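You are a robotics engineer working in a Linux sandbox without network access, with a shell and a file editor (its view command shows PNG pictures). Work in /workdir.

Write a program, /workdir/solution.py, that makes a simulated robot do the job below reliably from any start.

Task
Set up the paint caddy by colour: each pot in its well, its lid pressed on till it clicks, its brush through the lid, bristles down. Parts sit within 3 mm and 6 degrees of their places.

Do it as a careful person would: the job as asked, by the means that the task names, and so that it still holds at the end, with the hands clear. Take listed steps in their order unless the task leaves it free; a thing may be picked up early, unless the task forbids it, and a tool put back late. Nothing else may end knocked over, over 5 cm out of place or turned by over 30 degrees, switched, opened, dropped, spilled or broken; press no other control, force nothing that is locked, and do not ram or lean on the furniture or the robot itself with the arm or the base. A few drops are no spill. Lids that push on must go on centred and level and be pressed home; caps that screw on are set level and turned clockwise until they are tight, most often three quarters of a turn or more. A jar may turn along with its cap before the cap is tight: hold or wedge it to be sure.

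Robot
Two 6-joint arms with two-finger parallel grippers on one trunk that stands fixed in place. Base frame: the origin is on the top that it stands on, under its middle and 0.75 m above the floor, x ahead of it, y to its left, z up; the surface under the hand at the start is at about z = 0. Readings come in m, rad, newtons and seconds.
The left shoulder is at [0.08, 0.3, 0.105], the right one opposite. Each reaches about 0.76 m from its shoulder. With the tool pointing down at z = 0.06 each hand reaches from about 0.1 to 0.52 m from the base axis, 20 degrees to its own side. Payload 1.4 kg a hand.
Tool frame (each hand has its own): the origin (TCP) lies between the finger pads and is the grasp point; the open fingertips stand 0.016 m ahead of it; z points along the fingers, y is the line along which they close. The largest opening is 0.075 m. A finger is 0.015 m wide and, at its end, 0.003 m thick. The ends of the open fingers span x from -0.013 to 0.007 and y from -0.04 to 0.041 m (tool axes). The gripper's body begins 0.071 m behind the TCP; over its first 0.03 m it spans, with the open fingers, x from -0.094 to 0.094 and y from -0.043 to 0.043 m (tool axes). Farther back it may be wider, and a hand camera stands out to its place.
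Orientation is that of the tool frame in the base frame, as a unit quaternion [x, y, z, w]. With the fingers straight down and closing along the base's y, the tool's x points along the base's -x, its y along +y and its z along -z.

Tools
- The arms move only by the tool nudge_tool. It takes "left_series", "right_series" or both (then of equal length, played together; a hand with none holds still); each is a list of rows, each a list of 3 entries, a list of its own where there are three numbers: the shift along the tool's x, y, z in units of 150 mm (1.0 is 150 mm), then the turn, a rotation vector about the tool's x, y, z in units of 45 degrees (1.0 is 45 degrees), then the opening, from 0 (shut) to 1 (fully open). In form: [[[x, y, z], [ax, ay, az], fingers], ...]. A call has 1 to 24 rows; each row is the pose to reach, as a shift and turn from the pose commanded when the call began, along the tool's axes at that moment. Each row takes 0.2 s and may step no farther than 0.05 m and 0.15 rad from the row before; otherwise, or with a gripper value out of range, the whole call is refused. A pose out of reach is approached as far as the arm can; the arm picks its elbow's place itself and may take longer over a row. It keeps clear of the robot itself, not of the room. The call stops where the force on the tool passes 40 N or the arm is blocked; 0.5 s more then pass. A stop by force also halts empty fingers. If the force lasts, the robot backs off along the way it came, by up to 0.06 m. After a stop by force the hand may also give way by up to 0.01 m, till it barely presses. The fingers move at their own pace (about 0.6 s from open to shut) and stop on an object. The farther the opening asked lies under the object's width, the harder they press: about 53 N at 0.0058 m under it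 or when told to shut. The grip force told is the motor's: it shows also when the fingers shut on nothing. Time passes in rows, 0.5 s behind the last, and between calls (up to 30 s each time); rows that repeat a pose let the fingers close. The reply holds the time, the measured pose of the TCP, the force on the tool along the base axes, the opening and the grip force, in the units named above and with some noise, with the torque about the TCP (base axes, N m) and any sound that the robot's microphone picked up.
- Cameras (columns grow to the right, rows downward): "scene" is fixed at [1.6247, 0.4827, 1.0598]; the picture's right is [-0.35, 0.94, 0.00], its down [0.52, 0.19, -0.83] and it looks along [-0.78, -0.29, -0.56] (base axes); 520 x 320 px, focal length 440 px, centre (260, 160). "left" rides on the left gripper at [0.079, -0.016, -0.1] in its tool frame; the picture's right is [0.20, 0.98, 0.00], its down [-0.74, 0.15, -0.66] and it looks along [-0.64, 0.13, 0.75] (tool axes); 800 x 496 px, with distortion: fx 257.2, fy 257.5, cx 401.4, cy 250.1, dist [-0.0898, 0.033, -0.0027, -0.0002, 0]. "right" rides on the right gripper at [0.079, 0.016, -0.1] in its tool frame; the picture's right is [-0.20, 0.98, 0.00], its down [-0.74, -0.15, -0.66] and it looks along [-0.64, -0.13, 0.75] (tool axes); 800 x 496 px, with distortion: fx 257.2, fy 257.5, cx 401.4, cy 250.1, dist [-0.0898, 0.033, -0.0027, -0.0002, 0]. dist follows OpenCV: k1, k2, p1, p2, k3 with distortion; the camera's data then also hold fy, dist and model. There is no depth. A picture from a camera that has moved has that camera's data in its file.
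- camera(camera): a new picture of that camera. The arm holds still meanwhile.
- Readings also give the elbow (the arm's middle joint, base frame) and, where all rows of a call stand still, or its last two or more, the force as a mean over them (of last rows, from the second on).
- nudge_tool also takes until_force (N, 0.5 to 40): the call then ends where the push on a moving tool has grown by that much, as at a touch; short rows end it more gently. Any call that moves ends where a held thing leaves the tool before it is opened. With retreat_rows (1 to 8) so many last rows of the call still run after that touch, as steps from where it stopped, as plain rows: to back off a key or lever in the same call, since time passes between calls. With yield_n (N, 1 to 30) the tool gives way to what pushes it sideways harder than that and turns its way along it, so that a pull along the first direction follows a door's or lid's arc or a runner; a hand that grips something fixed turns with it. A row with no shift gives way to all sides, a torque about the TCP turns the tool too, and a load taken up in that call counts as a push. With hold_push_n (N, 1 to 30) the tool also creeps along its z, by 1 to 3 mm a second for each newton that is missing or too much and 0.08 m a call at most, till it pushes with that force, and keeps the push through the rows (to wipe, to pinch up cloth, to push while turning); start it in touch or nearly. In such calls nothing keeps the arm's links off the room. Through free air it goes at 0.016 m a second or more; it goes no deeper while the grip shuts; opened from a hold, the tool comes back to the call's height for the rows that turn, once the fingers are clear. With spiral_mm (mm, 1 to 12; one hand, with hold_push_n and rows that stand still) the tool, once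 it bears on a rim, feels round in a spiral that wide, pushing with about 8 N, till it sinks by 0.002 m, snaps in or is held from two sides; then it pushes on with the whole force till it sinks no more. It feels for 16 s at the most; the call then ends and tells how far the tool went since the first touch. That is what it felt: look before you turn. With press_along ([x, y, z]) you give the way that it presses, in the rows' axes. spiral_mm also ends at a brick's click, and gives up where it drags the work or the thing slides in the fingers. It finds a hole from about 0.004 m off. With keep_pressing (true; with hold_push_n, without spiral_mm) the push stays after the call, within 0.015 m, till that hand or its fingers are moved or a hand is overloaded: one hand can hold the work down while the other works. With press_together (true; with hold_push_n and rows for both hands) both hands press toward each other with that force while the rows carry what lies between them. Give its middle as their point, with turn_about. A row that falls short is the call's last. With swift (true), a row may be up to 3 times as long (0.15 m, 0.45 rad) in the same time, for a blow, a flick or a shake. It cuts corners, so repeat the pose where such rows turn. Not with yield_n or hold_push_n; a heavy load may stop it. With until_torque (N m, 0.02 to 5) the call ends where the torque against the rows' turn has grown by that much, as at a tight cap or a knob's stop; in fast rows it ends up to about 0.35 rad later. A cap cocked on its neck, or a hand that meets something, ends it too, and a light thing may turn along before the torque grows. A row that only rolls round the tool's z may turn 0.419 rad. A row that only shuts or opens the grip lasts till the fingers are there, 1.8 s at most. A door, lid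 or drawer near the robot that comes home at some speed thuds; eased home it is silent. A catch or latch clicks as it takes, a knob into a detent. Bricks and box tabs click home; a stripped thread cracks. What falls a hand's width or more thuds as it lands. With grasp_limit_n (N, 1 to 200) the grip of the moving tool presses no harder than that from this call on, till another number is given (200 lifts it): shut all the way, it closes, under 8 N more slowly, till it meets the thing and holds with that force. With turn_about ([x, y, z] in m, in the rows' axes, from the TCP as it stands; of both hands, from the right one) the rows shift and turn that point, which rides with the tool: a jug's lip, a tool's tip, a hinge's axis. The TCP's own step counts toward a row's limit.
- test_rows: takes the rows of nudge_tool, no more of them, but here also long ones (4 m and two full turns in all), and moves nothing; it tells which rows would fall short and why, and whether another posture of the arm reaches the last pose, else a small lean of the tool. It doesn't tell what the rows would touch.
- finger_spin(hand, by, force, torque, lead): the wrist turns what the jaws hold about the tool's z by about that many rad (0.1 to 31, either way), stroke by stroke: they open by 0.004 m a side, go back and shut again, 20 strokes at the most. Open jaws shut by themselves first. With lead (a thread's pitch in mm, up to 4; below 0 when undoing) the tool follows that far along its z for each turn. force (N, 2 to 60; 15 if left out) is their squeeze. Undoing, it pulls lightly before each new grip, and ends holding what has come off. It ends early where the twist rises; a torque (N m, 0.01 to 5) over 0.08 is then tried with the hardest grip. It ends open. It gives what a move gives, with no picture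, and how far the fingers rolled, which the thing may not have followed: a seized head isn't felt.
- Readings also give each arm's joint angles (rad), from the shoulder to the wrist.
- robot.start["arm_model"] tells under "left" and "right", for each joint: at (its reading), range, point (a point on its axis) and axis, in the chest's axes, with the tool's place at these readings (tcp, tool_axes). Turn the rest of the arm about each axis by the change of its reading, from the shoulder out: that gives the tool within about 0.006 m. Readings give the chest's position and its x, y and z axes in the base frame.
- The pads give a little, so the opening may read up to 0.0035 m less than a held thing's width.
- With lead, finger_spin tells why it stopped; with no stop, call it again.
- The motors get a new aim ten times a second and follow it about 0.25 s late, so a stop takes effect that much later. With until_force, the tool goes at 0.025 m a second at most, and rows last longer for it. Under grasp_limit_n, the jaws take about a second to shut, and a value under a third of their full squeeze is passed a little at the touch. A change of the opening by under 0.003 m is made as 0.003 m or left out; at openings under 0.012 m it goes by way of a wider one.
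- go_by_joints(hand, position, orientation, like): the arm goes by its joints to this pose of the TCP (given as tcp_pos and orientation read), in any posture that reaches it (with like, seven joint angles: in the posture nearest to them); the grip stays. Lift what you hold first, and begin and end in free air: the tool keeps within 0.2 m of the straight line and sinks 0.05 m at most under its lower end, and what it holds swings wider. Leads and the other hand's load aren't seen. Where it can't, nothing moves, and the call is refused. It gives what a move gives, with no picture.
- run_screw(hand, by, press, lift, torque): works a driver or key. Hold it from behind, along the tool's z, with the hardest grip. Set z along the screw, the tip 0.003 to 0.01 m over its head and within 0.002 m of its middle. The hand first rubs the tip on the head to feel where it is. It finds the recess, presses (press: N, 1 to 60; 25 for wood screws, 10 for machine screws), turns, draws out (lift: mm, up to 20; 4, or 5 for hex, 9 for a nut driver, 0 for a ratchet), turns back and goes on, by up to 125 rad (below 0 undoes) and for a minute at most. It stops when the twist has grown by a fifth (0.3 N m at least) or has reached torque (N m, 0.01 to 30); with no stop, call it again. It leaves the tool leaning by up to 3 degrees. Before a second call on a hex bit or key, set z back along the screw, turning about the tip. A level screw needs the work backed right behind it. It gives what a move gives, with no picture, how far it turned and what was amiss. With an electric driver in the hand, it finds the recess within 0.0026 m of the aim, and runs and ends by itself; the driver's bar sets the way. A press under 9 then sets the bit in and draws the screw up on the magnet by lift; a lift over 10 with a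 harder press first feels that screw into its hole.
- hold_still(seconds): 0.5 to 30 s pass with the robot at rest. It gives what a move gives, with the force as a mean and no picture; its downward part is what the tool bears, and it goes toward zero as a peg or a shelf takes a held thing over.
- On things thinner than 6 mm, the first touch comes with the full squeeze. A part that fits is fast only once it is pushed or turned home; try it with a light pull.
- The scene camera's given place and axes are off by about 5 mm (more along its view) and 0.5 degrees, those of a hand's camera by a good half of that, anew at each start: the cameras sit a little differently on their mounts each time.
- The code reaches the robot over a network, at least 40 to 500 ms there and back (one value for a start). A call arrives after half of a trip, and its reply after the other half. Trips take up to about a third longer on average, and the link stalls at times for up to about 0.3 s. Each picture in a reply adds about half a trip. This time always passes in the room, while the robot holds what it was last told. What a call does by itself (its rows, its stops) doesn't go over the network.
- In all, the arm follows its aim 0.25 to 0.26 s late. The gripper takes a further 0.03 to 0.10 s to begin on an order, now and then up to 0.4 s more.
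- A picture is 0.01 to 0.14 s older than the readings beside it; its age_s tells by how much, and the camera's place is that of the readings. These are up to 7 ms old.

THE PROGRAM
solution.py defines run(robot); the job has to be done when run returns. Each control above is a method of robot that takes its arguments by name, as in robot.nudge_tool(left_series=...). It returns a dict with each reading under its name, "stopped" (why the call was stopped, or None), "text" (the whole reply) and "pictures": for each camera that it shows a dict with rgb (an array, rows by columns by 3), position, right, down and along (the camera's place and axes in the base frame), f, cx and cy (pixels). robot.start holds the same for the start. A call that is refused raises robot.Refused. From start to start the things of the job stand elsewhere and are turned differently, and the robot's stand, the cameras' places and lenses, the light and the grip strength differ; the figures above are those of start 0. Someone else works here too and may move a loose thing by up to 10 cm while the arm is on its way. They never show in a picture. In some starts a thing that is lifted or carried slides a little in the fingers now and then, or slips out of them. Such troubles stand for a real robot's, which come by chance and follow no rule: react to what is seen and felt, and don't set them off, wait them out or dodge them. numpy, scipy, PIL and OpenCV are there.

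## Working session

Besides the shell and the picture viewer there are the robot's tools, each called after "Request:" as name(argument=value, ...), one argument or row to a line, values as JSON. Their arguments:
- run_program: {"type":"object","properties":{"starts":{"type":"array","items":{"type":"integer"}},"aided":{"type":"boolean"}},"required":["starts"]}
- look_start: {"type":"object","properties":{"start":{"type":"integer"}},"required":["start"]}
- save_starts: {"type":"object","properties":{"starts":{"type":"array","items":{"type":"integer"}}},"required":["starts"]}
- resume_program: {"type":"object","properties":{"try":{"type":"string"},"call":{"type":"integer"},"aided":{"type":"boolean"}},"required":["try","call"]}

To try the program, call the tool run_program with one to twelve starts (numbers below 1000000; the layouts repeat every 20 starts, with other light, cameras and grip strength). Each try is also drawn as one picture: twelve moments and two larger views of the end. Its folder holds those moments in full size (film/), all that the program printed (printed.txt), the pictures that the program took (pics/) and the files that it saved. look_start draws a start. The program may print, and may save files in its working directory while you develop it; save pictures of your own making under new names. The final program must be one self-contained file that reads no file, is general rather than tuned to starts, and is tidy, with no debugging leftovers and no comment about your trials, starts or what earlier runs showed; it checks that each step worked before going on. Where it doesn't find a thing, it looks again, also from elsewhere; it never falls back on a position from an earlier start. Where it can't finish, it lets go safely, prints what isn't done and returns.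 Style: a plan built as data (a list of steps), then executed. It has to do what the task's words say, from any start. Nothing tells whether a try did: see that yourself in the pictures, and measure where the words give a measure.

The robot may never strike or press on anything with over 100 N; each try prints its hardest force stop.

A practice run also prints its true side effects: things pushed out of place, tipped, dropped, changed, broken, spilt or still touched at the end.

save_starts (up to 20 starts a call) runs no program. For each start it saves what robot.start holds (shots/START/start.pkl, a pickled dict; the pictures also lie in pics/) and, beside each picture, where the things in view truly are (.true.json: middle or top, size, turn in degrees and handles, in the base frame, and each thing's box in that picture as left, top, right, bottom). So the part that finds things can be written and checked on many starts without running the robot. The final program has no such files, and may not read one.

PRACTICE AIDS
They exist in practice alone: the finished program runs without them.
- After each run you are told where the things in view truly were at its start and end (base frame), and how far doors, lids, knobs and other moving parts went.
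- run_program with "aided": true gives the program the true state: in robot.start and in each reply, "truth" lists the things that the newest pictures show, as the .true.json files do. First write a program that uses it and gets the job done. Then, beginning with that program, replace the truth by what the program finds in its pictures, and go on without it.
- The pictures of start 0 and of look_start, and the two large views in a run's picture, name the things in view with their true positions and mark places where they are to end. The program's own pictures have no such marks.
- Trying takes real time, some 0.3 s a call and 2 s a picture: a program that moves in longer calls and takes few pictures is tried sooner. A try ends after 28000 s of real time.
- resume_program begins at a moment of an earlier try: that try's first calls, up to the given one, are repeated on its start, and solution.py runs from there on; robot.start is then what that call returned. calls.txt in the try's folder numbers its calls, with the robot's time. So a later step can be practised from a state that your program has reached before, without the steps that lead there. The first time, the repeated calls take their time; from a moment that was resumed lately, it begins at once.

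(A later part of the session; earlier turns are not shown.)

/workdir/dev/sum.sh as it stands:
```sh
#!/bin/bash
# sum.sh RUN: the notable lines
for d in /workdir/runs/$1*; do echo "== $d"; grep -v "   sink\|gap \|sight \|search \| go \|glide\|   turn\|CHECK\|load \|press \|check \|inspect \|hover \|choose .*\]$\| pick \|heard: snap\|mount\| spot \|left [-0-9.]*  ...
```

View /workdir/runs/017_start318/film.png

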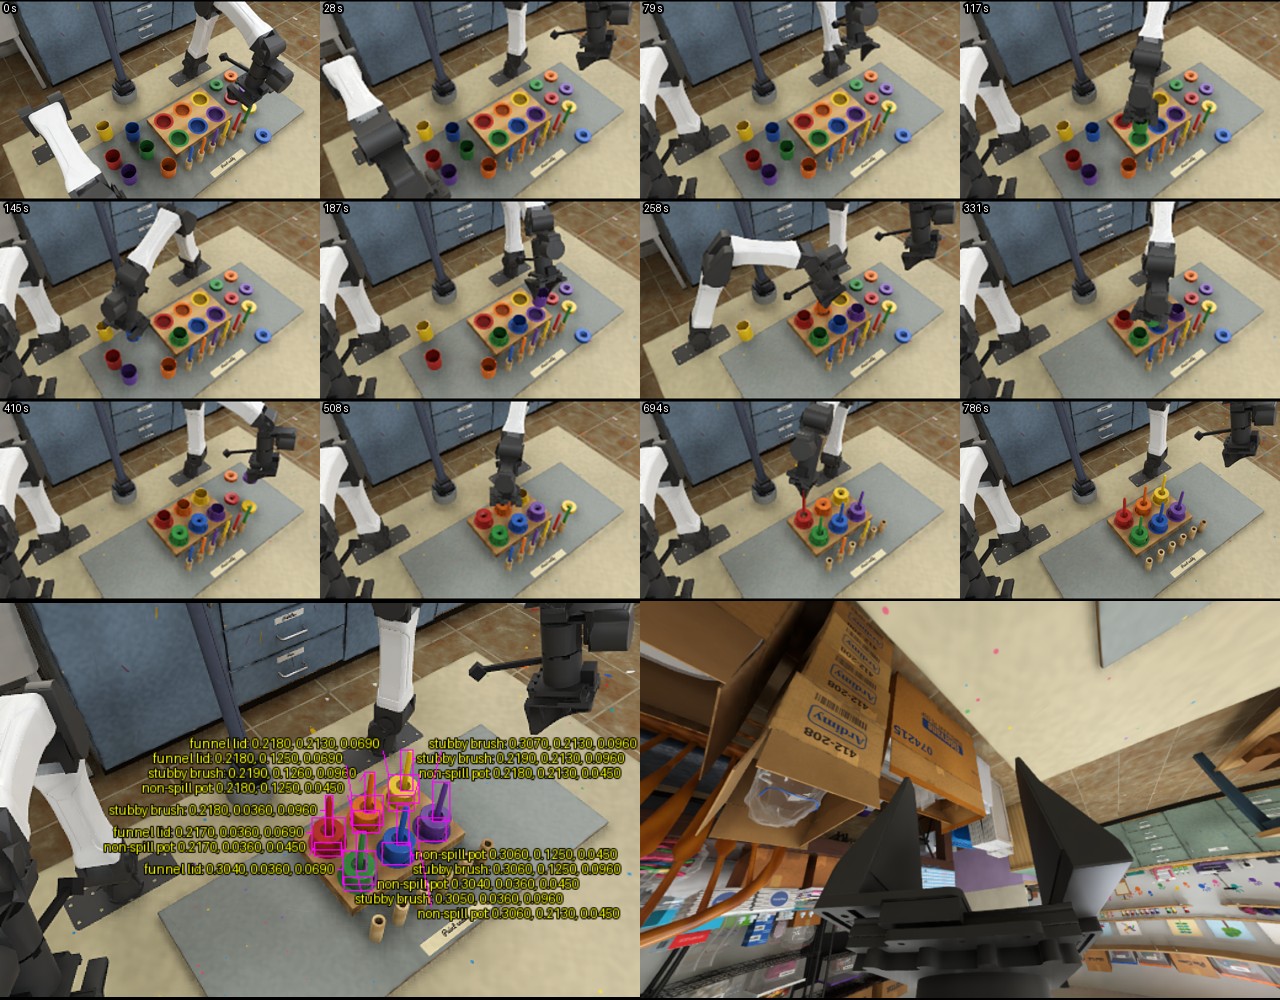

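```bash
cd /workdir; ls start0/pics runs/017_start318 runs/017_start318/film; for r in 301 308 311 316 318 303; do bash dev/sum.sh 017_start$r 140 | grep -v "verify\| near \| pause \|   draw" | head -30; done
```

```text
runs/017_start318:
calls.txt
ck_0065.pkl
ck_0094.pkl
ck_0120.pkl
ck_0147.pkl
ck_0174.pkl
ck_0201.pkl
ck_0232.pkl
ck_0263.pkl
ck_0293.pkl
ck_0321.pkl
ck_0351.pkl
ck_0383.pkl
ck_0416.pkl
ck_0455.pkl
ck_0490.pkl
ck_0528.pkl
ck_0562.pkl
ck_0596.pkl
dbg.txt
film
film.png
log.pkl
pics
printed.txt
solution.py

runs/017_start318/film:
00_0s.png
01_28s.png
02_79s.png
03_117s.png
04_145s.png
05_187s.png
06_258s.png
07_331s.png
08_410s.png
09_508s.png
10_694s.png
11_786s.png

start0/pics:
000_left.json
000_left.png
000_right.json
000_right.png
000_scene.json
000_scene.png
== /workdir/runs/017_start301
[35 p13 81s] caddy [389.3 -79.   37. ] ax[0. 0.] ['red', 'orange', 'yellow', 'green', 'blue', 'purple'] [array([ 23.6,   0.8,  -8. , -13.2, 
[408 p68 594s] placed yellow brush True home False 
[516 p83 713s] placed red brush True home False 
== /workdir/runs/017_start308
[35 p13 78s] caddy [398.8 -69.4  37. ] ax[0. 0.] ['purple', 'blue', 'green', 'yellow', 'orange', 'red'] [array([-10.4,  -3.6,  -8.4,   1.4, 
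[473 p78 625s] placed red brush True home False 
[513 p83 659s] placed red brush True home False 
[555 p88 696s] placed red brush True home False 
[690 p108 827s] placed green brush True home False 
[733 p113 863s] placed green brush True home False 
[770 p118 895s] placed green brush True home False 
[810 p123 929s] placed green brush True home False 
[849 p128 963s] placed green brush True home False 
== /workdir/runs/017_start311
[34 p13 84s] caddy [382.4 -73.3  37. ] ax[0. 0.] ['purple', 'blue', 'green', 'yellow', 'orange', 'red'] [array([-5.5,  2.1,  6. , 42.4,  0.7
[63 p18 141s] MOVED green pot [366.3 132.9  37.9] -> [366.1 122.   -4.9] ax[-10.    0.7]
[88 p22 175s] MOVED green pot [361.2 122.3  22.7] -> [334.4 127.1  10.6] ax[0. 0.]
[470 p76 695s] placed red brush True home False 
[509 p81 735s] placed red brush True home False 
[548 p86 776s] placed red brush True home False 
[590 p91 820s] placed red brush True home False 
[633 p96 864s] placed red brush True home False 
[677 p101 909s] placed red brush True home False 
[826 p122 1077s] placed red brush True home False 
[870 p127 1122s] MOVED red brush [425.7  15.3  96.8] -> [431.1  19.9  21.8] ax[-12.3  -9.1]
[870 p127 1122s] placed red brush True home False 
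== /workdir/runs/017_start316
[34 p13 82s] caddy [376.1 -77.   37. ] ax[0. 0.] ['purple', 'blue', 'green', 'yellow', 'orange', 'red'] [array([18.4, -7.1,  5.6, 40.2, 15.8
[335 p58 526s] left 12.3 blue lid BLOCKED
[486 p80 710s] placed red brush True home False 
[526 p85 751s] placed red brush True home False 
[564 p90 790s] placed red brush True home False 
[605 p95 831s] placed red brush True home False 
[642 p100 868s] placed red brush True home False 
[684 p105 911s] placed red brush True home False 
[715 p110 945s] placed purple brush True home False 
[861 p131 1102s] placed red brush True home False 
[898 p136 1139s] placed red brush True home False 
[938 p141 1179s] placed red brush True home False 
== /workdir/runs/017_start318
[34 p13 79s] caddy [246.2 126.9  37. ] ax[0. 0.] ['purple', 'blue', 'green', 'yellow', 'orange', 'red'] [array([ 12.2,  -3. ,  10.6,  49. , 
[34 p13 79s] find orange lid
[36 p14 94s] GONE yellow pot <24 s0.32 c0.82>
[67 p19 137s] MOVED yellow pot [322.9 352.6  29.9] -> [ 117.3 -152.2   11.2] ax[-14.3  -1.8]
[383 p63 552s] MOVED yellow lid [205.7 212.8  61.1] -> [201.7 213.9  60.8] ax[-0. -0.]
== /workdir/runs/017_start303
[35 p13 77s] caddy [ 387.5 -118.5   37. ] ax[0. 0.] ['red', 'orange', 'yellow', 'green', 'blue', 'purple'] [array([ 10.8,   0.8,  -0.8,  25.
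[35 p13 77s] find yellow lid
[64 p18 133s] placed yellow pot True home False 
[260 p47 388s] MOVED yellow lid [ 437.7 -206.2   59. ] -> [ 433.2 -205.9   61. ] ax[-0.  0.]
[282 p50 415s] left 10.6 orange lid BLOCKED
[386 p64 540s] left 11.7 blue lid BLOCKED
[397 p66 550s] left 10.3 blue lid BLOCKED
[408 p68 560s] left 11.9 blue lid BLOCKED
[419 p70 572s] left 10.9 blue lid BLOCKED
[634 p102 799s] placed blue brush True home False 
[709 p112 866s] placed green brush True home False 
[750 p117 901s] placed green brush True home False 
[39 p14 96s] choose yellow pot [497.7 162.1   8.8] ax[-0. -0.] left cost 20.0 tilt 20.0 yaw 7.0 relay [300. 150.   9.]
```

```bash
cd /workdir; for r in 311 316; do grep "red \(pot\|lid\|brush\)" runs/017_start$r/dbg.txt | grep -v "search\|gap" | cut -c1-150 | head -90; done
```

```text
[86 p21 169s] choose red pot [408.1 196.9   9. ] ax[0. 0.] left cost 7.8 tilt 20.0 yaw -15.0  [425.9  14.9  17. ]
[88 p22 175s] pick red pot [407.4 196.9  10.1] ax[ 0. -0.] change [ 0.1  0.  -0.  -0.8  0.   1.1] hand off [ -9.5  -4.2 -12.6   3.6  -5.1  55.2]
[100 p23 191s] load red pot <58 s0.97 c0.67> swell 0.02 slip [ 1.2 41.5 -0.7 -1.3  0.2  0.5]
[100 p23 191s] hover red pot [ 1.   2.  92.1] ax[ 1.5 -1. ] 
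[102 p24 193s] near red pot [-3.1  4.3 35.3] ax[ 1.4 -1.1] 
[110 p24 202s] left 0.2 red pot 
[113 p25 204s] check red pot [-0.7 -0.3 -0.2] ax[0. 0.] <35 s0.88 c0.80>
[113 p25 204s] placed red pot True home True 
[252 p45 395s] choose red lid [ 366.3 -278.3    8.4] ax[0. 0.] right cost 8.9 tilt 25.0 yaw 30.0  [425.6  14.7  60.7]
[254 p46 400s] pick red lid [ 366.6 -278.5    8.4] ax[-0.  0.] change [-0.1 -0.1  0.   0.3 -0.2  0.1] hand off [-3.6 21.1 -8.2  0.5  2.2 41.4]
[264 p47 415s] load red lid <50 s1.00 c0.71> swell 0.00 slip [ 1.4 -5.  -0.7 -0.5 -0.3 -0.5]
[264 p47 415s] verify red pot <32 s1.00 c0.64>
[264 p47 415s] hover red lid [-1.3 -3.  60.2] ax[-0.3 -0.4] 
[266 p48 417s] near red lid [-0.  -1.3 39.6] ax[0.1 0. ] 
[277 p48 429s] left 1.9 red lid 
[283 p49 439s] check red lid [1.2 0.7 0.4] ax[-0. -0.] <40 s0.98 c0.59>
[283 p49 439s] placed red lid True home True 
[438 p71 657s] choose red brush [ 243.3 -148.6    9. ] ax[0.1 0. ] right cost 7.2 tilt 40.0 yaw 7.0  [425.9  14.9  21. ]
[440 p72 662s] pick red brush [ 243.  -149.7    8.9] ax[-0.  -0.1] change [ 1.4 -1.8 -0.  -0.5 -1.3 -0.1] hand off [ 5.5  1.4 12.3  4.1  5.8 66.7]
[452 p73 677s] load red brush <63 s0.97 c0.56> swell 0.21 slip [ 1.   0.4 -0.8  0.5 -0.2  0. ]
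[452 p73 677s] hover red brush [-0.9 -1.8 99.3] ax[-0.1  0. ] 
[454 p74 679s] near red brush [-3.2 -1.2 69.2] ax[1.6 1.4] 
[463 p75 687s] pause red brush [ 0.8  0.  22. ] ax[0.6 0.5] 
[467 p75 692s] left 0.4 red brush 
[470 p76 695s] check red brush [-0.8 -0.2 -0.1] ax[ 1.8 -0. ] <63 s1.00 c0.83>
[470 p76 695s] placed red brush True home False 
[470 p76 695s] choose red brush [425.1  14.7  20.9] ax[ 1.8 -0. ] right cost 6.5 tilt 40.0 yaw 38.0  [425.9  14.9  21. ]
[472 p77 698s] check red brush [-0.6 -0.2 -0. ] ax[1.7 0. ] <63 s1.00 c0.82>
[472 p77 698s] pick red brush [425.3  14.7  21. ] ax[1.7 0. ] change [-0.9 -1.8  0.  -0.   0.1  0.1] hand off [  3.3 -14.1   6.7  -0.7   0.3  68.2]
[491 p78 717s] load red brush <63 s0.97 c0.56> swell 0.17 slip [-0.5 -0.4  0.4 -1.3 -0.3 -1.4]
[491 p78 717s] hover red brush [  1.    0.6 101.2] ax[ 0.1 -0.8] 
[493 p79 719s] near red brush [-1.5 -1.8 71.4] ax[1.5 0.8] 
[502 p80 728s] pause red brush [ 0.7  0.3 22.1] ax[-0.6  0.2] 
[506 p80 732s] left 0.9 red brush 
[509 p81 735s] check red brush [-1.2  0.5 -0.1] ax[1.7 0.3] <61 s0.97 c0.82>
[509 p81 735s] placed red brush True home False 
[509 p81 735s] choose red brush [424.8  15.4  20.9] ax[1.7 0.3] right cost 6.5 tilt 40.0 yaw 38.0  [425.9  14.9  21. ]
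[511 p82 738s] check red brush [-1.2  0.6 -0. ] ax[1.7 0.2] <63 s1.00 c0.82>
[511 p82 738s] pick red brush [424.8  15.5  21. ] ax[1.7 0.2] change [ 2.1  0.4 -0.   0.1 -0.1  0. ] hand off [  1.8 -12.9   0.2  -1.1  -0.3  68.4]
[530 p83 758s] load red brush <61 s0.95 c0.55> swell 0.10 slip [-2.9 -0.6  2.3 -1.6 -0.1 -1.5]
[530 p83 758s] hover red brush [  0.7  -0.2 102.9] ax[ 0.1 -1. ] 
[532 p84 760s] near red brush [-2.6 -1.7 71.4] ax[1.5 0.9] 
[542 p85 770s] pause red brush [-0.2 -0.3 22.1] ax[-0.2  0.1] 
[545 p85 773s] left 0.8 red brush 
[548 p86 776s] check red brush [ 0.8  1.  -0.1] ax[-2.9 -1.6] <62 s1.00 c0.79>
[548 p86 776s] placed red brush True home False 
[548 p86 776s] choose red brush [426.8  15.9  20.9] ax[-2.9 -1.6] right cost 6.2 tilt 40.0 yaw 38.0  [425.9  14.9  21. ]
[550 p87 779s] check red brush [ 0.5  1.1 -0.1] ax[-2.3 -1.3] <64 s1.00 c0.82>
[550 p87 779s] pick red brush [426.4  16.   20.9] ax[-2.3 -1.3] change [-4.8  9.5  0.   0.9  0.7  0.1] hand off [-9.5 16.1  1.2  0.5 -1.  58. ]
[569 p88 799s] load red brush <65 s1.00 c0.56> swell 0.12 slip [-1.8 -0.5  1.5 -1.2 -0.2 -1.2]
[569 p88 799s] hover red brush [ -1.    1.  103.1] ax[-0.2 -0.6] 
[571 p89 801s] near red brush [-2.8 -0.4 69.5] ax[1.6 1.2] 
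[579 p90 808s] pause red brush [-0.4 -0.9 22.6] ax[0.6 0.8] 
[587 p90 817s] left 1.2 red brush 
[590 p91 820s] check red brush [ 1.5  0.7 -0.1] ax[-4.2 -1.8] <61 s1.00 c0.79>
[590 p91 820s] placed red brush True home False 
[590 p91 820s] choose red brush [427.5  15.6  20.9] ax[-4.2 -1.8] right cost 6.1 tilt 40.0 yaw 38.0  [425.9  14.9  21. ]
[592 p92 822s] check red brush [ 1.3  0.8 -0.2] ax[-3.7 -1.5] <64 s1.00 c0.82>
[592 p92 822s] pick red brush [427.2  15.7  20.8] ax[-3.7 -1.5] change [-6.   8.8 -0.1  0.9  0.8  0.1] hand off [-8.8 14.   2.4  0.1 -0.4 57.1]
[611 p93 842s] load red brush <65 s1.00 c0.56> swell 0.08 slip [-3.  -0.9  2.6 -2.4 -0.2 -2.1]
[611 p93 842s] hover red brush [ -1.1   1.5 104.2] ax[-0.4 -0.3] 
[613 p94 843s] near red brush [-3.5 -1.5 72. ] ax[1.1 1.2] 
[622 p95 852s] pause red brush [ 0.  -0.9 22.3] ax[0.  0.5] 
[630 p95 860s] left 1.0 red brush 
[633 p96 864s] check red brush [ 1.   1.5 -0.1] ax[-3.  -3.5] <61 s1.00 c0.79>
[633 p96 864s] placed red brush True home False 
[633 p96 864s] choose red brush [426.9  16.4  20.9] ax[-3.  -3.5] right cost 6.1 tilt 40.0 yaw 38.0  [425.9  14.9  21. ]
[635 p97 866s] check red brush [ 0.9  1.5 -0.1] ax[-2.7 -3.2] <60 s0.95 c0.83>
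[635 p97 866s] pick red brush [426.8  16.4  20.9] ax[-2.7 -3.2] change [-4.4  5.2  0.   0.6  0.6  0.1] hand off [-19.6   8.1   2.1   0.5  -0.1  59.4]
[654 p98 886s] load red brush <62 s0.95 c0.56> swell 0.09 slip [-1.  -0.6  0.9 -1.7 -0.2 -1.6]
[654 p98 886s] hover red brush [ -0.7   1.  103.3] ax[ 0.1 -0.9] 
[656 p99 889s] near red brush [-4.2 -1.8 70. ] ax[1.8 1. ] 
[664 p100 896s] pause red brush [-0.3 -0.6 21.8] ax[-0.5  0.4] 
[674 p100 906s] left 1.6 red brush 
[677 p101 909s] check red brush [ 1.4  0.8 -0.2] ax[-4.  -1.6] <61 s1.00 c0.79>
[677 p101 909s] placed red brush True home False 
[779 p117 1027s] choose red brush [427.3  15.7  20.8] ax[-4.  -1.6] right cost 6.4 tilt 40.0 yaw 22.0  [425.9  14.9  21. ]
[781 p118 1031s] check red brush [ 1.3  1.7 -0.2] ax[-4.3 -1.9] <60 s0.95 c0.82>
[781 p118 1031s] pick red brush [427.2  16.6  20.8] ax[-4.3 -1.9] change [ 5.7 -4.2  0.1 -0.6  0.2 -0.1] hand off [-9.8 15.7  4.5 -0.6 -5.2 64.9]
[802 p119 1053s] load red brush <61 s0.94 c0.56> swell -0.16 slip [-1.1 -0.6  0.9 -1.9  0.1 -1.3]
[802 p119 1053s] hover red brush [ -0.2   1.5 103.3] ax[-0.7 -0.5] 
[804 p120 1055s] near red brush [-2.8 -1.9 70.5] ax[0.9 1.2] 
[814 p121 1065s] pause red brush [-0.5 -0.2 22.1] ax[0.3 0.2] 
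[823 p121 1074s] left 1.7 red brush 
[826 p122 1077s] check red brush [ 1.3  0.4 -0.1] ax[-3.3 -1.2] <62 s1.00 c0.79>
[826 p122 1077s] placed red brush True home False 
[826 p122 1077s] choose red brush [427.2  15.3  20.9] ax[-3.3 -1.2] right cost 6.3 tilt 40.0 yaw 30.0  [425.9  14.9  21. ]
[828 p123 1079s] check red brush [ 1.1  0.5 -0.2] ax[-2.9 -1.1] <63 s1.00 c0.82>
[828 p123 1079s] pick red brush [427.   15.4  20.8] ax[-2.9 -1.1] change [-1.7  5.6  0.   0.5  0.3  0.1] hand off [-16.8  22.1   4.8   0.3  -0.3  55.8
[847 p124 1099s] load red brush <63 s0.97 c0.56> swell -0.13 slip [-1.9 -0.3  1.6 -1.4 -0.2 -1. ]
[87 p21 165s] choose red pot [415.1 303.3  10.4] ax[-0.6 -2.7] left cost 7.9 tilt 25.0 yaw 0.0  [421.   10.5  17. ]
[89 p22 172s] pick red pot [414.7 302.1  10.2] ax[ 0. -0.] change [-45.6  11.1   0.    0.1   0.9  -0.1] hand off [36.5  2.3 -5.1  0.5 -2.9 54. ]
[99 p23 186s] load red pot <65 s0.97 c0.74> swell 0.07 slip [ 6.5 24.6 -3.2 -0.6 -0.4  1.2]
[99 p23 186s] hover red pot [ 0.2  1.5 89.5] ax[1.2 0. ] 
[101 p24 189s] near red pot [-2.6  2.5 34. ] ax[ 1.8 -0.7] 
[110 p24 198s] left 0.5 red pot 
[113 p25 200s] check red pot [-0.3 -1.1  0. ] ax[0. 0.] <34 s0.85 c0.80>
[113 p25 200s] placed red pot True home True 
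[255 p47 399s] choose red lid [ 357.1 -281.7    8.2] ax[0. 0.] right cost 8.9 tilt 25.0 yaw 30.0  [420.9   9.9  60.7]
[257 p48 404s] pick red lid [ 357.2 -281.9    8.4] ax[0. 0.] change [-0.2 -0.   0.   0.1 -0.3  0.1] hand off [-10.1  16.5  -3.3   0.5   0.7  40.5]
[267 p49 418s] load red lid <56 s1.00 c0.80> swell -0.02 slip [ 1.2  0.1 -0.6  0.1 -0.5  0.7]
[267 p49 418s] verify red pot <38 s1.00 c0.76>
[267 p49 418s] hover red lid [-0.4 -1.1 59.6] ax[-0.4 -0.2] 
[269 p50 420s] near red lid [-0.6 -0.6 37.2] ax[0.3 0.2] 
[280 p50 431s] left 1.5 red lid 
[286 p51 442s] check red lid [1.2 1.  0.4] ax[-0. -0.] <42 s1.00 c0.60>
[286 p51 442s] placed red lid True home True 
[450 p75 668s] choose red brush [ 235.6 -150.7    9.1] ax[ 0.1 -0.1] right cost 7.3 tilt 40.0 yaw 90.0  [421.   10.5  21. ]
[452 p76 674s] pick red brush [ 235.4 -151.5    9. ] ax[-0.  0.] change [-1.9 -2.1  0.  -0.5 -0.6 -0.1] hand off [ -9.3 -12.   -2.5   4.5   2.3  65.9]
[464 p77 689s] load red brush <62 s0.95 c0.56> swell 0.12 slip [-0.3 -0.   0.2  0.  -0.3 -0.2]
[464 p77 689s] hover red brush [-4.5 -5.6 97.1] ax[0.3 0.5] 
[466 p78 691s] near red brush [-1.4 -2.4 70.6] ax[1.1 1.4] 
[477 p79 701s] pause red brush [ 1.1  1.5 21.1] ax[-0.2 -0.6] 
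[483 p79 707s] left 1.2 red brush 
[486 p80 710s] check red brush [-0.8 -0.9 -0.1] ax[2.  0.7] <65 s1.00 c0.84>
[486 p80 710s] placed red brush True home False 
[486 p80 710s] choose red brush [420.3   9.6  20.9] ax[2.  0.7] right cost 6.3 tilt 40.0 yaw 38.0  [421.   10.5  21. ]
[488 p81 714s] check red brush [-0.4 -0.8 -0.1] ax[1.7 0.5] <63 s1.00 c0.82>
[488 p81 714s] pick red brush [420.7   9.7  20.9] ax[1.7 0.5] change [ 3.2 -4.9 -0.  -0.2 -0.3  0.1] hand off [-0.4 -9.9  2.9 -1.1  1.6 67.5]
[507 p82 733s] load red brush <62 s0.97 c0.55> swell 0.07 slip [ 1.4 -0.8 -1.1 -2.1 -0.3 -2. ]
[507 p82 733s] hover red brush [ -0.7  -0.4 102. ] ax[-0.1 -0.4] 
[509 p83 735s] near red brush [-2.3 -1.5 72.2] ax[1.2 1. ] 
[518 p84 743s] pause red brush [-0.4 -0.7 21.7] ax[0.  0.4] 
[523 p84 748s] left 0.5 red brush 
[526 p85 751s] check red brush [ 0.8  0.8 -0.1] ax[-2.7 -1.3] <62 s1.00 c0.79>
[526 p85 751s] placed red brush True home False 
[526 p85 751s] choose red brush [421.9  11.3  20.9] ax[-2.7 -1.3] right cost 6.0 tilt 40.0 yaw 45.0  [421.   10.5  21. ]
[528 p86 754s] check red brush [ 0.8  0.2 -0.1] ax[-2.  -0.8] <64 s1.00 c0.82>
[528 p86 754s] pick red brush [421.8  10.7  20.9] ax[-2.  -0.8] change [-9.2 11.8 -0.1  1.5  0.6  0.2] hand off [-7.2  0.8 -2.8 -0.9  2.7 57.9]
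[546 p87 773s] load red brush <61 s0.98 c0.53> swell 0.08 slip [-0.2 -0.6  0.2 -1.7 -0.3 -1.6]
[546 p87 773s] hover red brush [  0.7   0.7 101.6] ax[-0.3 -0.7] 
[548 p88 775s] near red brush [-2.  -1.3 70.6] ax[1.2 0.9] 
[556 p89 782s] pause red brush [ 0.  -0.1 21.1] ax[0.  0.6] 
[561 p89 787s] left 0.8 red brush 
[564 p90 790s] check red brush [ 1.3  1.1 -0.1] ax[-3.5 -2.8] <61 s1.00 c0.79>
[564 p90 790s] placed red brush True home False 
[564 p90 790s] choose red brush [422.3  11.6  20.9] ax[-3.5 -2.8] right cost 5.9 tilt 40.0 yaw 38.0  [421.   10.5  21. ]
[566 p91 793s] check red brush [ 1.2  0.8 -0.2] ax[-3.2 -2.3] <63 s1.00 c0.82>
[566 p91 793s] pick red brush [422.2  11.3  20.8] ax[-3.2 -2.3] change [-8.4  5.5 -0.1  0.6  0.8  0.1] hand off [-7.9  8.6 -0.8  0.2 -0.3 59.2]
[585 p92 812s] load red brush <60 s0.92 c0.56> swell 0.08 slip [-0.  -0.4 -0.  -1.1 -0.4 -1.1]
[585 p92 812s] hover red brush [  1.8   0.6 100.8] ax[-0.4 -0.3] 
[587 p93 814s] near red brush [-0.4 -0.9 68.3] ax[1.3 1.4] 
[596 p94 822s] pause red brush [-0.4 -0.7 22.6] ax[-0.6  0. ] 
[602 p94 828s] left 0.2 red brush 
[605 p95 831s] check red brush [ 0.8  0.4 -0.1] ax[-1.9 -1.7] <61 s1.00 c0.79>
[605 p95 831s] placed red brush True home False 
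[605 p95 831s] choose red brush [421.9  10.9  20.9] ax[-1.9 -1.7] right cost 6.0 tilt 40.0 yaw 38.0  [421.   10.5  21. ]
[607 p96 833s] check red brush [ 0.5  0.5 -0.1] ax[-1.3 -1.5] <58 s0.94 c0.81>
[607 p96 833s] pick red brush [421.5  11.   20.9] ax[-1.3 -1.5] change [-3.5 11.6  0.1  1.2  0.5  0.1] hand off [-15.1   6.3   1.   -0.7   1.1  56.8]
[625 p97 851s] load red brush <63 s0.97 c0.56> swell 0.10 slip [ 0.  -0.3  0.  -1.  -0.3 -1. ]
[625 p97 851s] hover red brush [  1.2  -0.7 102.7] ax[-0.4 -0.7] 
[627 p98 853s] near red brush [-2.3 -3.  70.3] ax[1.3 1.1] 
[636 p99 862s] pause red brush [-1.2 -0.2 20.8] ax[-0.   0.1] 
[639 p99 865s] left 1.0 red brush 
[642 p100 868s] check red brush [ 0.6  1.  -0.1] ax[-2.1 -1.9] <61 s1.00 c0.79>
[642 p100 868s] placed red brush True home False 
[642 p100 868s] choose red brush [421.7  11.5  20.9] ax[-2.1 -1.9] right cost 6.0 tilt 40.0 yaw 38.0  [421.   10.5  21. ]
[644 p101 871s] check red brush [ 0.5  0.7 -0.2] ax[-1.7 -1.6] <60 s0.95 c0.82>
[644 p101 871s] pick red brush [421.6  11.1  20.8] ax[-1.7 -1.6] change [-6.7  7.2  0.   0.8  0.6  0.1] hand off [-16.5   9.1   0.3   0.7   0.5  56.2]
[663 p102 891s] load red brush <62 s0.98 c0.54> swell 0.05 slip [ 0.3 -0.7 -0.3 -2.1 -0.4 -1.9]
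[663 p102 891s] hover red brush [  2.    1.4 102.3] ax[-0.6 -0.7] 
[665 p103 892s] near red brush [-0.8 -0.9 68.6] ax[1.4 1.1] 
[676 p104 902s] pause red brush [ 0.2 -0.6 21.5] ax[-0.5 -0.1] 
[681 p104 908s] left 0.3 red brush 
[684 p105 911s] check red brush [ 1.5  0.8 -0.1] ax[-3.9 -2.3] <61 s1.00 c0.79>
[684 p105 911s] placed red brush True home False 
[819 p126 1058s] choose red brush [422.5  11.3  20.9] ax[-3.9 -2.3] right cost 6.2 tilt 40.0 yaw 30.0  [421.   10.5  21. ]
[821 p127 1063s] check red brush [ 1.9  1.1 -0. ] ax[-4.2 -2.5] <61 s0.97 c0.83>
[821 p127 1063s] pick red brush [422.9  11.6  21. ] ax[-4.2 -2.5] change [ 3.2 -6.2 -0.  -0.4 -0.1  0. ] hand off [-18.8  15.6  -2.    1.    2.6  58.4
[839 p128 1080s] load red brush <61 s0.94 c0.56> swell -0.04 slip [ 3.2 -0.1 -2.7 -1.2 -0.  -0.9]
[839 p128 1080s] hover red brush [  1.5  -0.1 101.2] ax[-0.5  0. ] 
[841 p129 1082s] near red brush [-1.  -3.8 72.4] ax[0.9 1.6] 
[850 p130 1091s] pause red brush [ 0.3 -0.7 20.5] ax[0.4 0.3] 
[858 p130 1099s] left 0.9 red brush 
[861 p131 1102s] check red brush [ 0.9  0.  -0.1] ax[-2.4 -0.2] <60 s0.98 c0.79>
[861 p131 1102s] placed red brush True home False 
[861 p131 1102s] choose red brush [421.9  10.5  20.9] ax[-2.4 -0.2] right cost 6.2 tilt 40.0 yaw 30.0  [421.   10.5  21. ]
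[863 p132 1105s] check red brush [ 0.9  0.1 -0.2] ax[-2.6 -0.1] <63 s1.00 c0.82>
[863 p132 1105s] pick red brush [422.   10.5  20.8] ax[-2.6 -0.1] change [-2.  -3.5 -0.  -0.4  0.3 -0.1] hand off [-7.1 22.1  2.6  2.2  0.8 56.6]
[881 p133 1123s] load red brush <61 s0.94 c0.56> swell -0.04 slip [ 3.3 -0.1 -2.8 -1.2 -0.1 -1. ]
```

```bash
cd /workdir; for r in 311 316 318; do echo == $r; grep -A32 "near red lid\|near purple lid" runs/017_start$r/dbg.txt | grep "near\|sink\|press\|check\|left\|sight" | grep -v " go \| pick " | cut -c1-130 | head -44; done
```

```text
== 311
[266 p48 417s] near red lid [-0.  -1.3 39.6] ax[0.1 0. ] 
[267 p48 419s]    sink 27.3 [-0.3 -0.6 26.2] [-1.5  4.3  4.5] [0.6 0.7 0.7]
[268 p48 420s]    sink 19.9 [-0.8 -0.2 17.5] [-4.3  5.6  6.2] [ 2.3  1.5 -0.1]
[269 p48 421s]    sink 15.1 [ 0.3  0.6 16.3] [-1.   2.4  4.4] [2.6 0.8 0.7]
[270 p48 422s]    sink 14.5 [-0.  -0.4 12.7] [-3.9  5.7  4.3] [-0.6 -1.5  0.5]
[271 p48 423s]    sink 8.7 [-0.2  0.5  9.4] [-1.4  2.3  6.3] [ 0.9  0.4 -0.1]
[272 p48 424s]    sink 5.4 [0.  0.9 6.2] [-1.   2.4  4.4] [2.5 1.3 0.9]
[273 p48 425s]    sink 2.2 [0.9 1.4 2.5] [ 0.3 -1.3  2.2] [2.9 2.7 2.5]
[274 p48 426s]    sink 0.0 [ 1.8 -0.1  1.8] [ 6.6 -6.1 -0.7] [-0.8 -1.1  2. ]
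[275 p48 427s]    sink 0.0 [1.3 0.9 2. ] [ 6.2 -8.2  3. ] [1.1 0.7 3.7]
[276 p48 428s]    sink 0.0 [0.9 1.3 2. ] [ 8.1 -7.7  3.4] [ 1.  -0.2  2.7]
[277 p48 429s]    sink 0.0 [0.8 1.4 1.9] [  8.3 -10.1   5.6] [2.  1.9 5.2]
[277 p48 429s] left 1.9 red lid 
[278 p48 432s] press 15 [ 0.8  0.9 -1.3] ax[-0.6 -0.3] [-2.  -1.5 14.5] 2
[279 p48 433s] press 20 [ 0.7 -0.2 -3.8] ax[-0.6 -0.4] [-4.9 -3.4 19. ] 3
[283 p49 439s] sight right <131 s0.91 c0.27> off [ 4.   5.6 -1.1  0.3  0.   0.6]
[283 p49 439s] check red lid [1.2 0.7 0.4] ax[-0. -0.] <40 s0.98 c0.59>
[285 p50 447s] sight right <29 s1.00 c0.05> off [-8.1  9.4 -0.7 -1.1 -1.2 -1.7]
[287 p50 450s]    sink 25.7 [ 1.3 -0.2 27. ] [ -3.5 -12.9   1.6] [1.7 0.2 0.7]
[289 p50 452s]    sink 19.8 [-1.1  0.8 17.5] [ 1.8 -3.4  2.3] [-2.1  1.1 -0.2]
[290 p50 453s]    sink 5.5 [ 0.1 -0.2  6.3] [ 2.6 -1.4 -1.6] [1.1 0.6 1.3]
[291 p50 454s]    sink 0.0 [ 0.4 -0.3 -0.3] [ 2.3 -3.6 -1.9] [-0.4  0.3  1. ]
[297 p52 464s] near purple lid [-0.4 -1.  36.6] ax[0.4 0.9] 
[299 p52 466s]    sink 21.4 [ 0.  -0.1 22.3] [ 2.1 -1.1  2.5] [-1.   0.1 -0.5]
[300 p52 467s]    sink 17.8 [ 0.7  0.2 19.4] [ 3.8 -4.7  2.2] [1.5 1.  0.6]
[301 p52 468s]    sink 16.2 [-0.4  0.4 15.9] [ 4.5 -2.1  4.3] [1.8 0.6 1.1]
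[302 p52 469s]    sink 11.9 [ 0.4 -0.4 13. ] [ 3.8 -4.6  2.2] [0.5 0.4 0.1]
[303 p52 470s]    sink 9.0 [-0.2  0.7  8.9] [ 6.5 -5.6  2.3] [1.3 0.3 1.5]
[304 p52 471s]    sink 4.9 [-0.6 -0.1  4.8] [ 6.5 -5.6  2.3] [1.5 1.  0.3]
[305 p52 472s]    sink 0.8 [0.5 0.4 2.8] [ 8.4 -9.   0.2] [1.  0.3 1.3]
[306 p52 473s]    sink 0.0 [-0.  -0.1  1. ] [  9.3 -10.8   0.1] [1.4 0.9 4.3]
[306 p52 473s] left 1.0 purple lid 
[307 p52 475s] press 15 [-0.7 -0.1 -0.7] ax[-0.5 -0.3] [ 0.2  0.8 12.7] 3
[308 p52 476s] press 20 [-0.5 -0.  -1.8] ax[-0.5 -0.2] [-0.3 -0.3 18.6] 3
[309 p52 477s] press 25 [-2.1 -0.1 -4. ] ax[-0.2 -0.2] [-0.2 -0.4 23.2] 4
[313 p53 483s] sight right <311 s0.97 c0.54> off [ 8.5  2.5  1.2 -0.5 -0.3  1.9]
[313 p53 483s] check purple lid [ 0.6 -0.6 -0. ] ax[-0. -0.] <41 s1.00 c0.59>
[316 p54 493s] sight right <26 s0.96 c0.04> off [-19.2  15.2   1.9   4.7  -0.1  -3.6]
[319 p54 497s]    sink 23.9 [ 0.3 -0.6 24.1] [ 0.1  2.1 -4.7] [-0.2  0.8  1.7]
[320 p54 498s]    sink 19.4 [-0.9  0.4 19.4] [ 0.1  5.  -2.1] [-0.5 -0.3  1.1]
[321 p54 499s]    sink 7.4 [ 1.2 -0.2  7.6] [-1.3  3.4 -4.8] [-0.2  0.5  1.4]
[322 p54 500s]    sink 0.0 [-0.9  0.5 -0.6] [ 0.1  4.9 -2.1] [-0.1 -0.6  2.1]
== 316
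[269 p50 420s] near red lid [-0.6 -0.6 37.2] ax[0.3 0.2] 
[270 p50 422s]    sink 26.0 [-0.2 -0.3 25.1] [-3.5  6.9  5.9] [1.6 0.7 0.5]
[272 p50 424s]    sink 10.0 [ 1.   1.3 12.2] [0.7 2.3 3.9] [1.8 1.1 1.4]
[273 p50 425s]    sink 8.2 [-0.3 -0.8  4.1] [-3.6  9.5  1.7] [ 2.5  2.1 -0.4]
[274 p50 426s]    sink 0.1 [1.6 1.  2.4] [0.8 2.3 3.9] [2.7 2.3 2. ]
[275 p50 427s]    sink 0.0 [1.1 1.2 1.9] [3.5 0.8 4.8] [ 0.2 -0.9  0.2]
[276 p50 428s]    sink 0.0 [1.3 1.2 2.1] [ 7. -2.  3.] [2.5 2.  1.5]
[277 p50 429s]    sink 0.0 [1.1 1.1 1.5] [ 7. -2.  3.] [-0.1 -0.9  1.9]
[278 p50 430s]    sink 0.0 [0.8 1.2 1.8] [ 7.9 -4.3  3.6] [2.6 2.2 2.4]
[279 p50 430s]    sink 0.0 [0.  1.  1.3] [10.4 -5.4  3.8] [-0.5 -0.6  1.5]
[280 p50 431s]    sink 0.0 [ 1.3 -0.2  1.5] [10.6 -5.2  3.7] [2.7 1.9 2.3]
[280 p50 431s] left 1.5 red lid 
[281 p50 434s] press 15 [ 1.1  0.5 -2.6] ax[-0.2 -0.5] [-1.  -0.4 15.1] 2
[282 p50 436s] press 20 [ 0.1  0.7 -4.8] ax[-0.1 -0.5] [-1.2 -1.3 21.6] 3
[286 p51 442s] sight right <103 s1.00 c0.20> off [-0.3  2.  -1.4  0.6  0.   0.4]
[286 p51 442s] check red lid [1.2 1.  0.4] ax[-0. -0.] <42 s1.00 c0.60>
[288 p52 449s] sight right <35 s0.97 c0.06> off [-7.3 11.  -0.9 -1.  -2.2 -1.2]
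[290 p52 452s]    sink 25.2 [ 0.1 -0.8 26.5] [  0.6 -10.8  -4.7] [-1.5  0.4  0. ]
[292 p52 454s]    sink 9.7 [-0.4  0.3  9.3] [-0.4  1.5  1.2] [0.1 0.1 0.3]
[293 p52 455s]    sink 0.0 [ 0.7 -0.1  0.1] [-0.3 -0.4 -2.7] [0.4 0.6 0.7]
[299 p54 464s] near purple lid [ 0.4 -2.4 35.9] ax[0.4 1. ] 
[301 p54 467s]    sink 21.1 [ 0.3 -0.  22.2] [ 3.9  1.6 -0.4] [1.  0.1 0.2]
[302 p54 468s]    sink 17.7 [-0.4 -0.3 17.3] [ 4.9  4.3 -0.1] [1.3 0.7 1.4]
[303 p54 468s]    sink 13.3 [ 0.5  0.3 15.1] [ 5.4 -1.9 -0.6] [ 0.8  1.  -0.2]
[304 p54 469s]    sink 11.1 [-0.5 -0.2 10.6] [6.3 0.6 1.4] [0.3 1.6 0.3]
[305 p54 470s]    sink 6.6 [-0.6  0.2  7.6] [ 5.5 -2.3  0.2] [0.7 0.2 0.5]
[306 p54 471s]    sink 3.6 [0.8 0.  4.8] [10.  -6.7 -0. ] [0.4 1.  0.6]
[307 p54 472s]    sink 0.8 [ 0.1 -0.1  0.3] [ 9.8 -6.8  1.8] [0.6 1.2 1.6]
[307 p54 472s] left 0.3 purple lid 
[308 p54 474s] press 15 [-0.9 -0.5 -1.9] ax[-0.1 -0.3] [ 0.1 -0.4 13.7] 3
[309 p54 475s] press 20 [-1.2  0.1 -3.2] ax[-0.1 -0.3] [-0.5 -0.7 18.9] 3
[310 p54 477s] press 25 [-2.5 -0.4 -5.5] ax[ 0.2 -0.2] [-0.8 -0.1 23.1] 4
[314 p55 482s] sight right <307 s0.96 c0.54> off [ 3.2  0.2  1.1 -1.   0.   0.6]
[314 p55 482s] check purple lid [-0.5  0.3 -0.1] ax[-0. -0.] <40 s1.00 c0.57>
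[317 p56 498s] sight right <81 s1.00 c0.12> off [11.   1.2 -4.2  2.3 -4.1  3.1]
[319 p56 500s]    sink 26.4 [ 0.2  0.6 26.8] [2.4 1.2 8.4] [ 0.1 -0.3  1.5]
[321 p56 502s]    sink 8.0 [-1.  -0.8  8.1] [-11.7   3.6  11.2] [-0.5 -0.9  0.6]
[322 p56 503s]    sink 0.0 [ 0.4  0.5 -0.2] [-7.8  2.3 10.9] [-0.1 -0.7  0.1]
[327 p57 517s] sight right <302 s0.99 c0.46> off [ 0.3 -0.8 -4.3  1.  -1.3  0.4]
== 318
[276 p49 416s] near purple lid [-2.   1.8 38.4] ax[-0.3 -0. ] 
[278 p49 418s]    sink 23.1 [-0.9  0.6 22.9] [4.4 5.  0.4] [ 0.6 -0.1  0.4]
[279 p49 419s]    sink 18.1 [ 0.8 -0.1 19.1] [3.6 0.9 0.2] [0.1 0.1 0.4]
[280 p49 420s]    sink 16.0 [-0.   0.2 15.2] [ 2.2  3.3 -2. ] [-0.3  0.8  0.4]
[281 p49 420s]    sink 11.2 [ 0.3 -0.1 11.3] [ 2.2  3.3 -2. ] [ 0.3 -0.5  0.5]
[282 p49 421s]    sink 7.3 [0.1 0.  7.9] [ 1.8  1.3 -1.9] [-0.4  0.8  0.3]
[283 p49 422s]    sink 3.9 [ 0.1 -0.2  3.3] [ 1.9  1.3 -1.9] [ 0.7 -0.2  1.6]
[284 p49 423s]    sink 0.0 [ 0.2 -0.5  1.6] [ 1.9  1.2 -1.9] [-0.2 -0.4  2.7]
[285 p49 424s]    sink 0.0 [0.7 0.8 1.4] [ 1.3 -0.5 -1.9] [ 0.5 -0.2  4.9]
[286 p49 425s]    sink 0.0 [ 0.7 -0.3  1.1] [ 1.7 -0.7 -3.8] [1.  0.6 5.4]
[286 p49 425s] left 1.1 purple lid 
[287 p49 426s] press 15 [ 0.3  0.2 -0.2] ax[-0.  -0.1] [-0.2 -0.3 13.6] 2
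[288 p49 427s] press 20 [-0.1  0.7 -1. ] ax[-0.1 -0.1] [-0.4  0.3 19.3] 2
[289 p49 428s] press 25 [-1.3  0.  -4.7] ax[ 0.2 -0. ] [-0.9 -0.2 21.8] 3
[293 p50 433s] sight left <234 s0.98 c0.45> off [ 2.5 -0.4 -2.4 -0.2 -0.2 -0. ]
[293 p50 433s] check purple lid [ 0.2 -0.   0. ] ax[-0.  0.] <39 s1.00 c0.56>
[293 p50 433s] choose red lid [262.  332.2   8.2] ax[ 0. -0.] left cost 7.8 tilt 15.0 yaw 7.0  [202.7  38.8  60.7]
[295 p51 438s] sight left <144 s0.99 c0.25> off [10.6  3.3  1.5 -0.3  0.4 -0.9]
[297 p51 441s]    sink 25.5 [ 0.5 -0.2 25.9] [-0.2 -8.9  0.8] [0.4 0.3 1.6]
[299 p51 443s]    sink 9.1 [0.8 0.6 9.6] [-1.2 -2.6  4.5] [ 0.3 -0.5  1.4]
[300 p51 444s]    sink 0.0 [-0.2  0.2 -0.4] [-1.1 -0.6  2.5] [1.4 0.6 0.4]
[306 p53 454s] near red lid [ 1.7  3.5 39.8] ax[-0.6 -0.1] 
[308 p53 456s]    sink 24.2 [-0.  -0.1 23.9] [0.3 5.2 4.2] [-0.5  2.1 -0.6]
[309 p53 457s]    sink 18.7 [-0.4  0.1 18.8] [0.3 4.9 1.5] [0.6 0.4 1.2]
[310 p53 458s]    sink 14.8 [-0.3 -0.4 15. ] [0.3 4.8 1.5] [ 0.7 -0.2  0. ]
[311 p53 458s]    sink 11.0 [-0.5  0.3 10.7] [3.2 5.9 2.4] [-1.1 -0.5 -0.1]
[312 p53 459s]    sink 6.7 [ 0.1 -0.5  7. ] [1.4 6.9 2.3] [0.4 1.2 0.1]
[313 p53 460s]    sink 3.0 [-0.  -0.3  3. ] [1.4 6.9 2.3] [-0.9  0.2  2. ]
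[314 p53 461s]    sink 0.0 [ 0.1 -0.6  1.8] [0.  5.2 6. ] [-0.8 -0.6  4. ]
[315 p53 462s]    sink 0.0 [ 0.1 -0.8  1.7] [0.  5.2 6. ] [ 0.1 -1.2  5.9]
[315 p53 462s] left 1.7 red lid 
[316 p53 464s] press 15 [-0.9 -0.6  0. ] ax[ 0.5 -0. ] [-0.4  1.4 14.7] 3
[317 p53 465s] press 20 [-1.4 -0.6 -1.4] ax[ 0.5 -0. ] [-0.6  2.2 18.8] 4
[321 p54 469s] sight left <238 s0.99 c0.40> off [-7.5  2.9  0.2 -0.4 -0.5  1.4]
[321 p54 469s] check red lid [-0.4 -0.5  0.2] ax[0. 0.] <40 s1.00 c0.57>
[321 p54 469s] choose orange lid [173.7 417.    9.4] ax[ 0. -0.] left cost 7.8 tilt 15.0 yaw 68.0  [202.7 126.9  60.7]
[324 p55 478s] sight left <0 s0.00 c0.00> off [0. 0. 0. 0. 0. 0.]
[326 p55 481s]    sink 26.3 [-0.3  1.  27.1] [ 3.2 -5.9  2.3] [-0.7  0.8  1.5]
[327 p55 482s]    sink 21.1 [ 1.1 -0.6 21. ] [ 5.4 -6.2 -7.7] [-0.1 -0.3  1. ]
[328 p55 483s]    sink 9.0 [ 0.2 -0.2  9.4] [ 4.9 -6.7 -4.9] [-0.2 -0.2  1.8]
[329 p55 483s]    sink 0.0 [-0.3 -0.1 -0.7] [ 2.8 -8.3 -0.7] [ 0.2 -0.8  1.3]
[334 p56 493s] sight left <289 s0.98 c0.44> off [-3.   3.6 -3.7 -0.3 -0.7  1.2]
```

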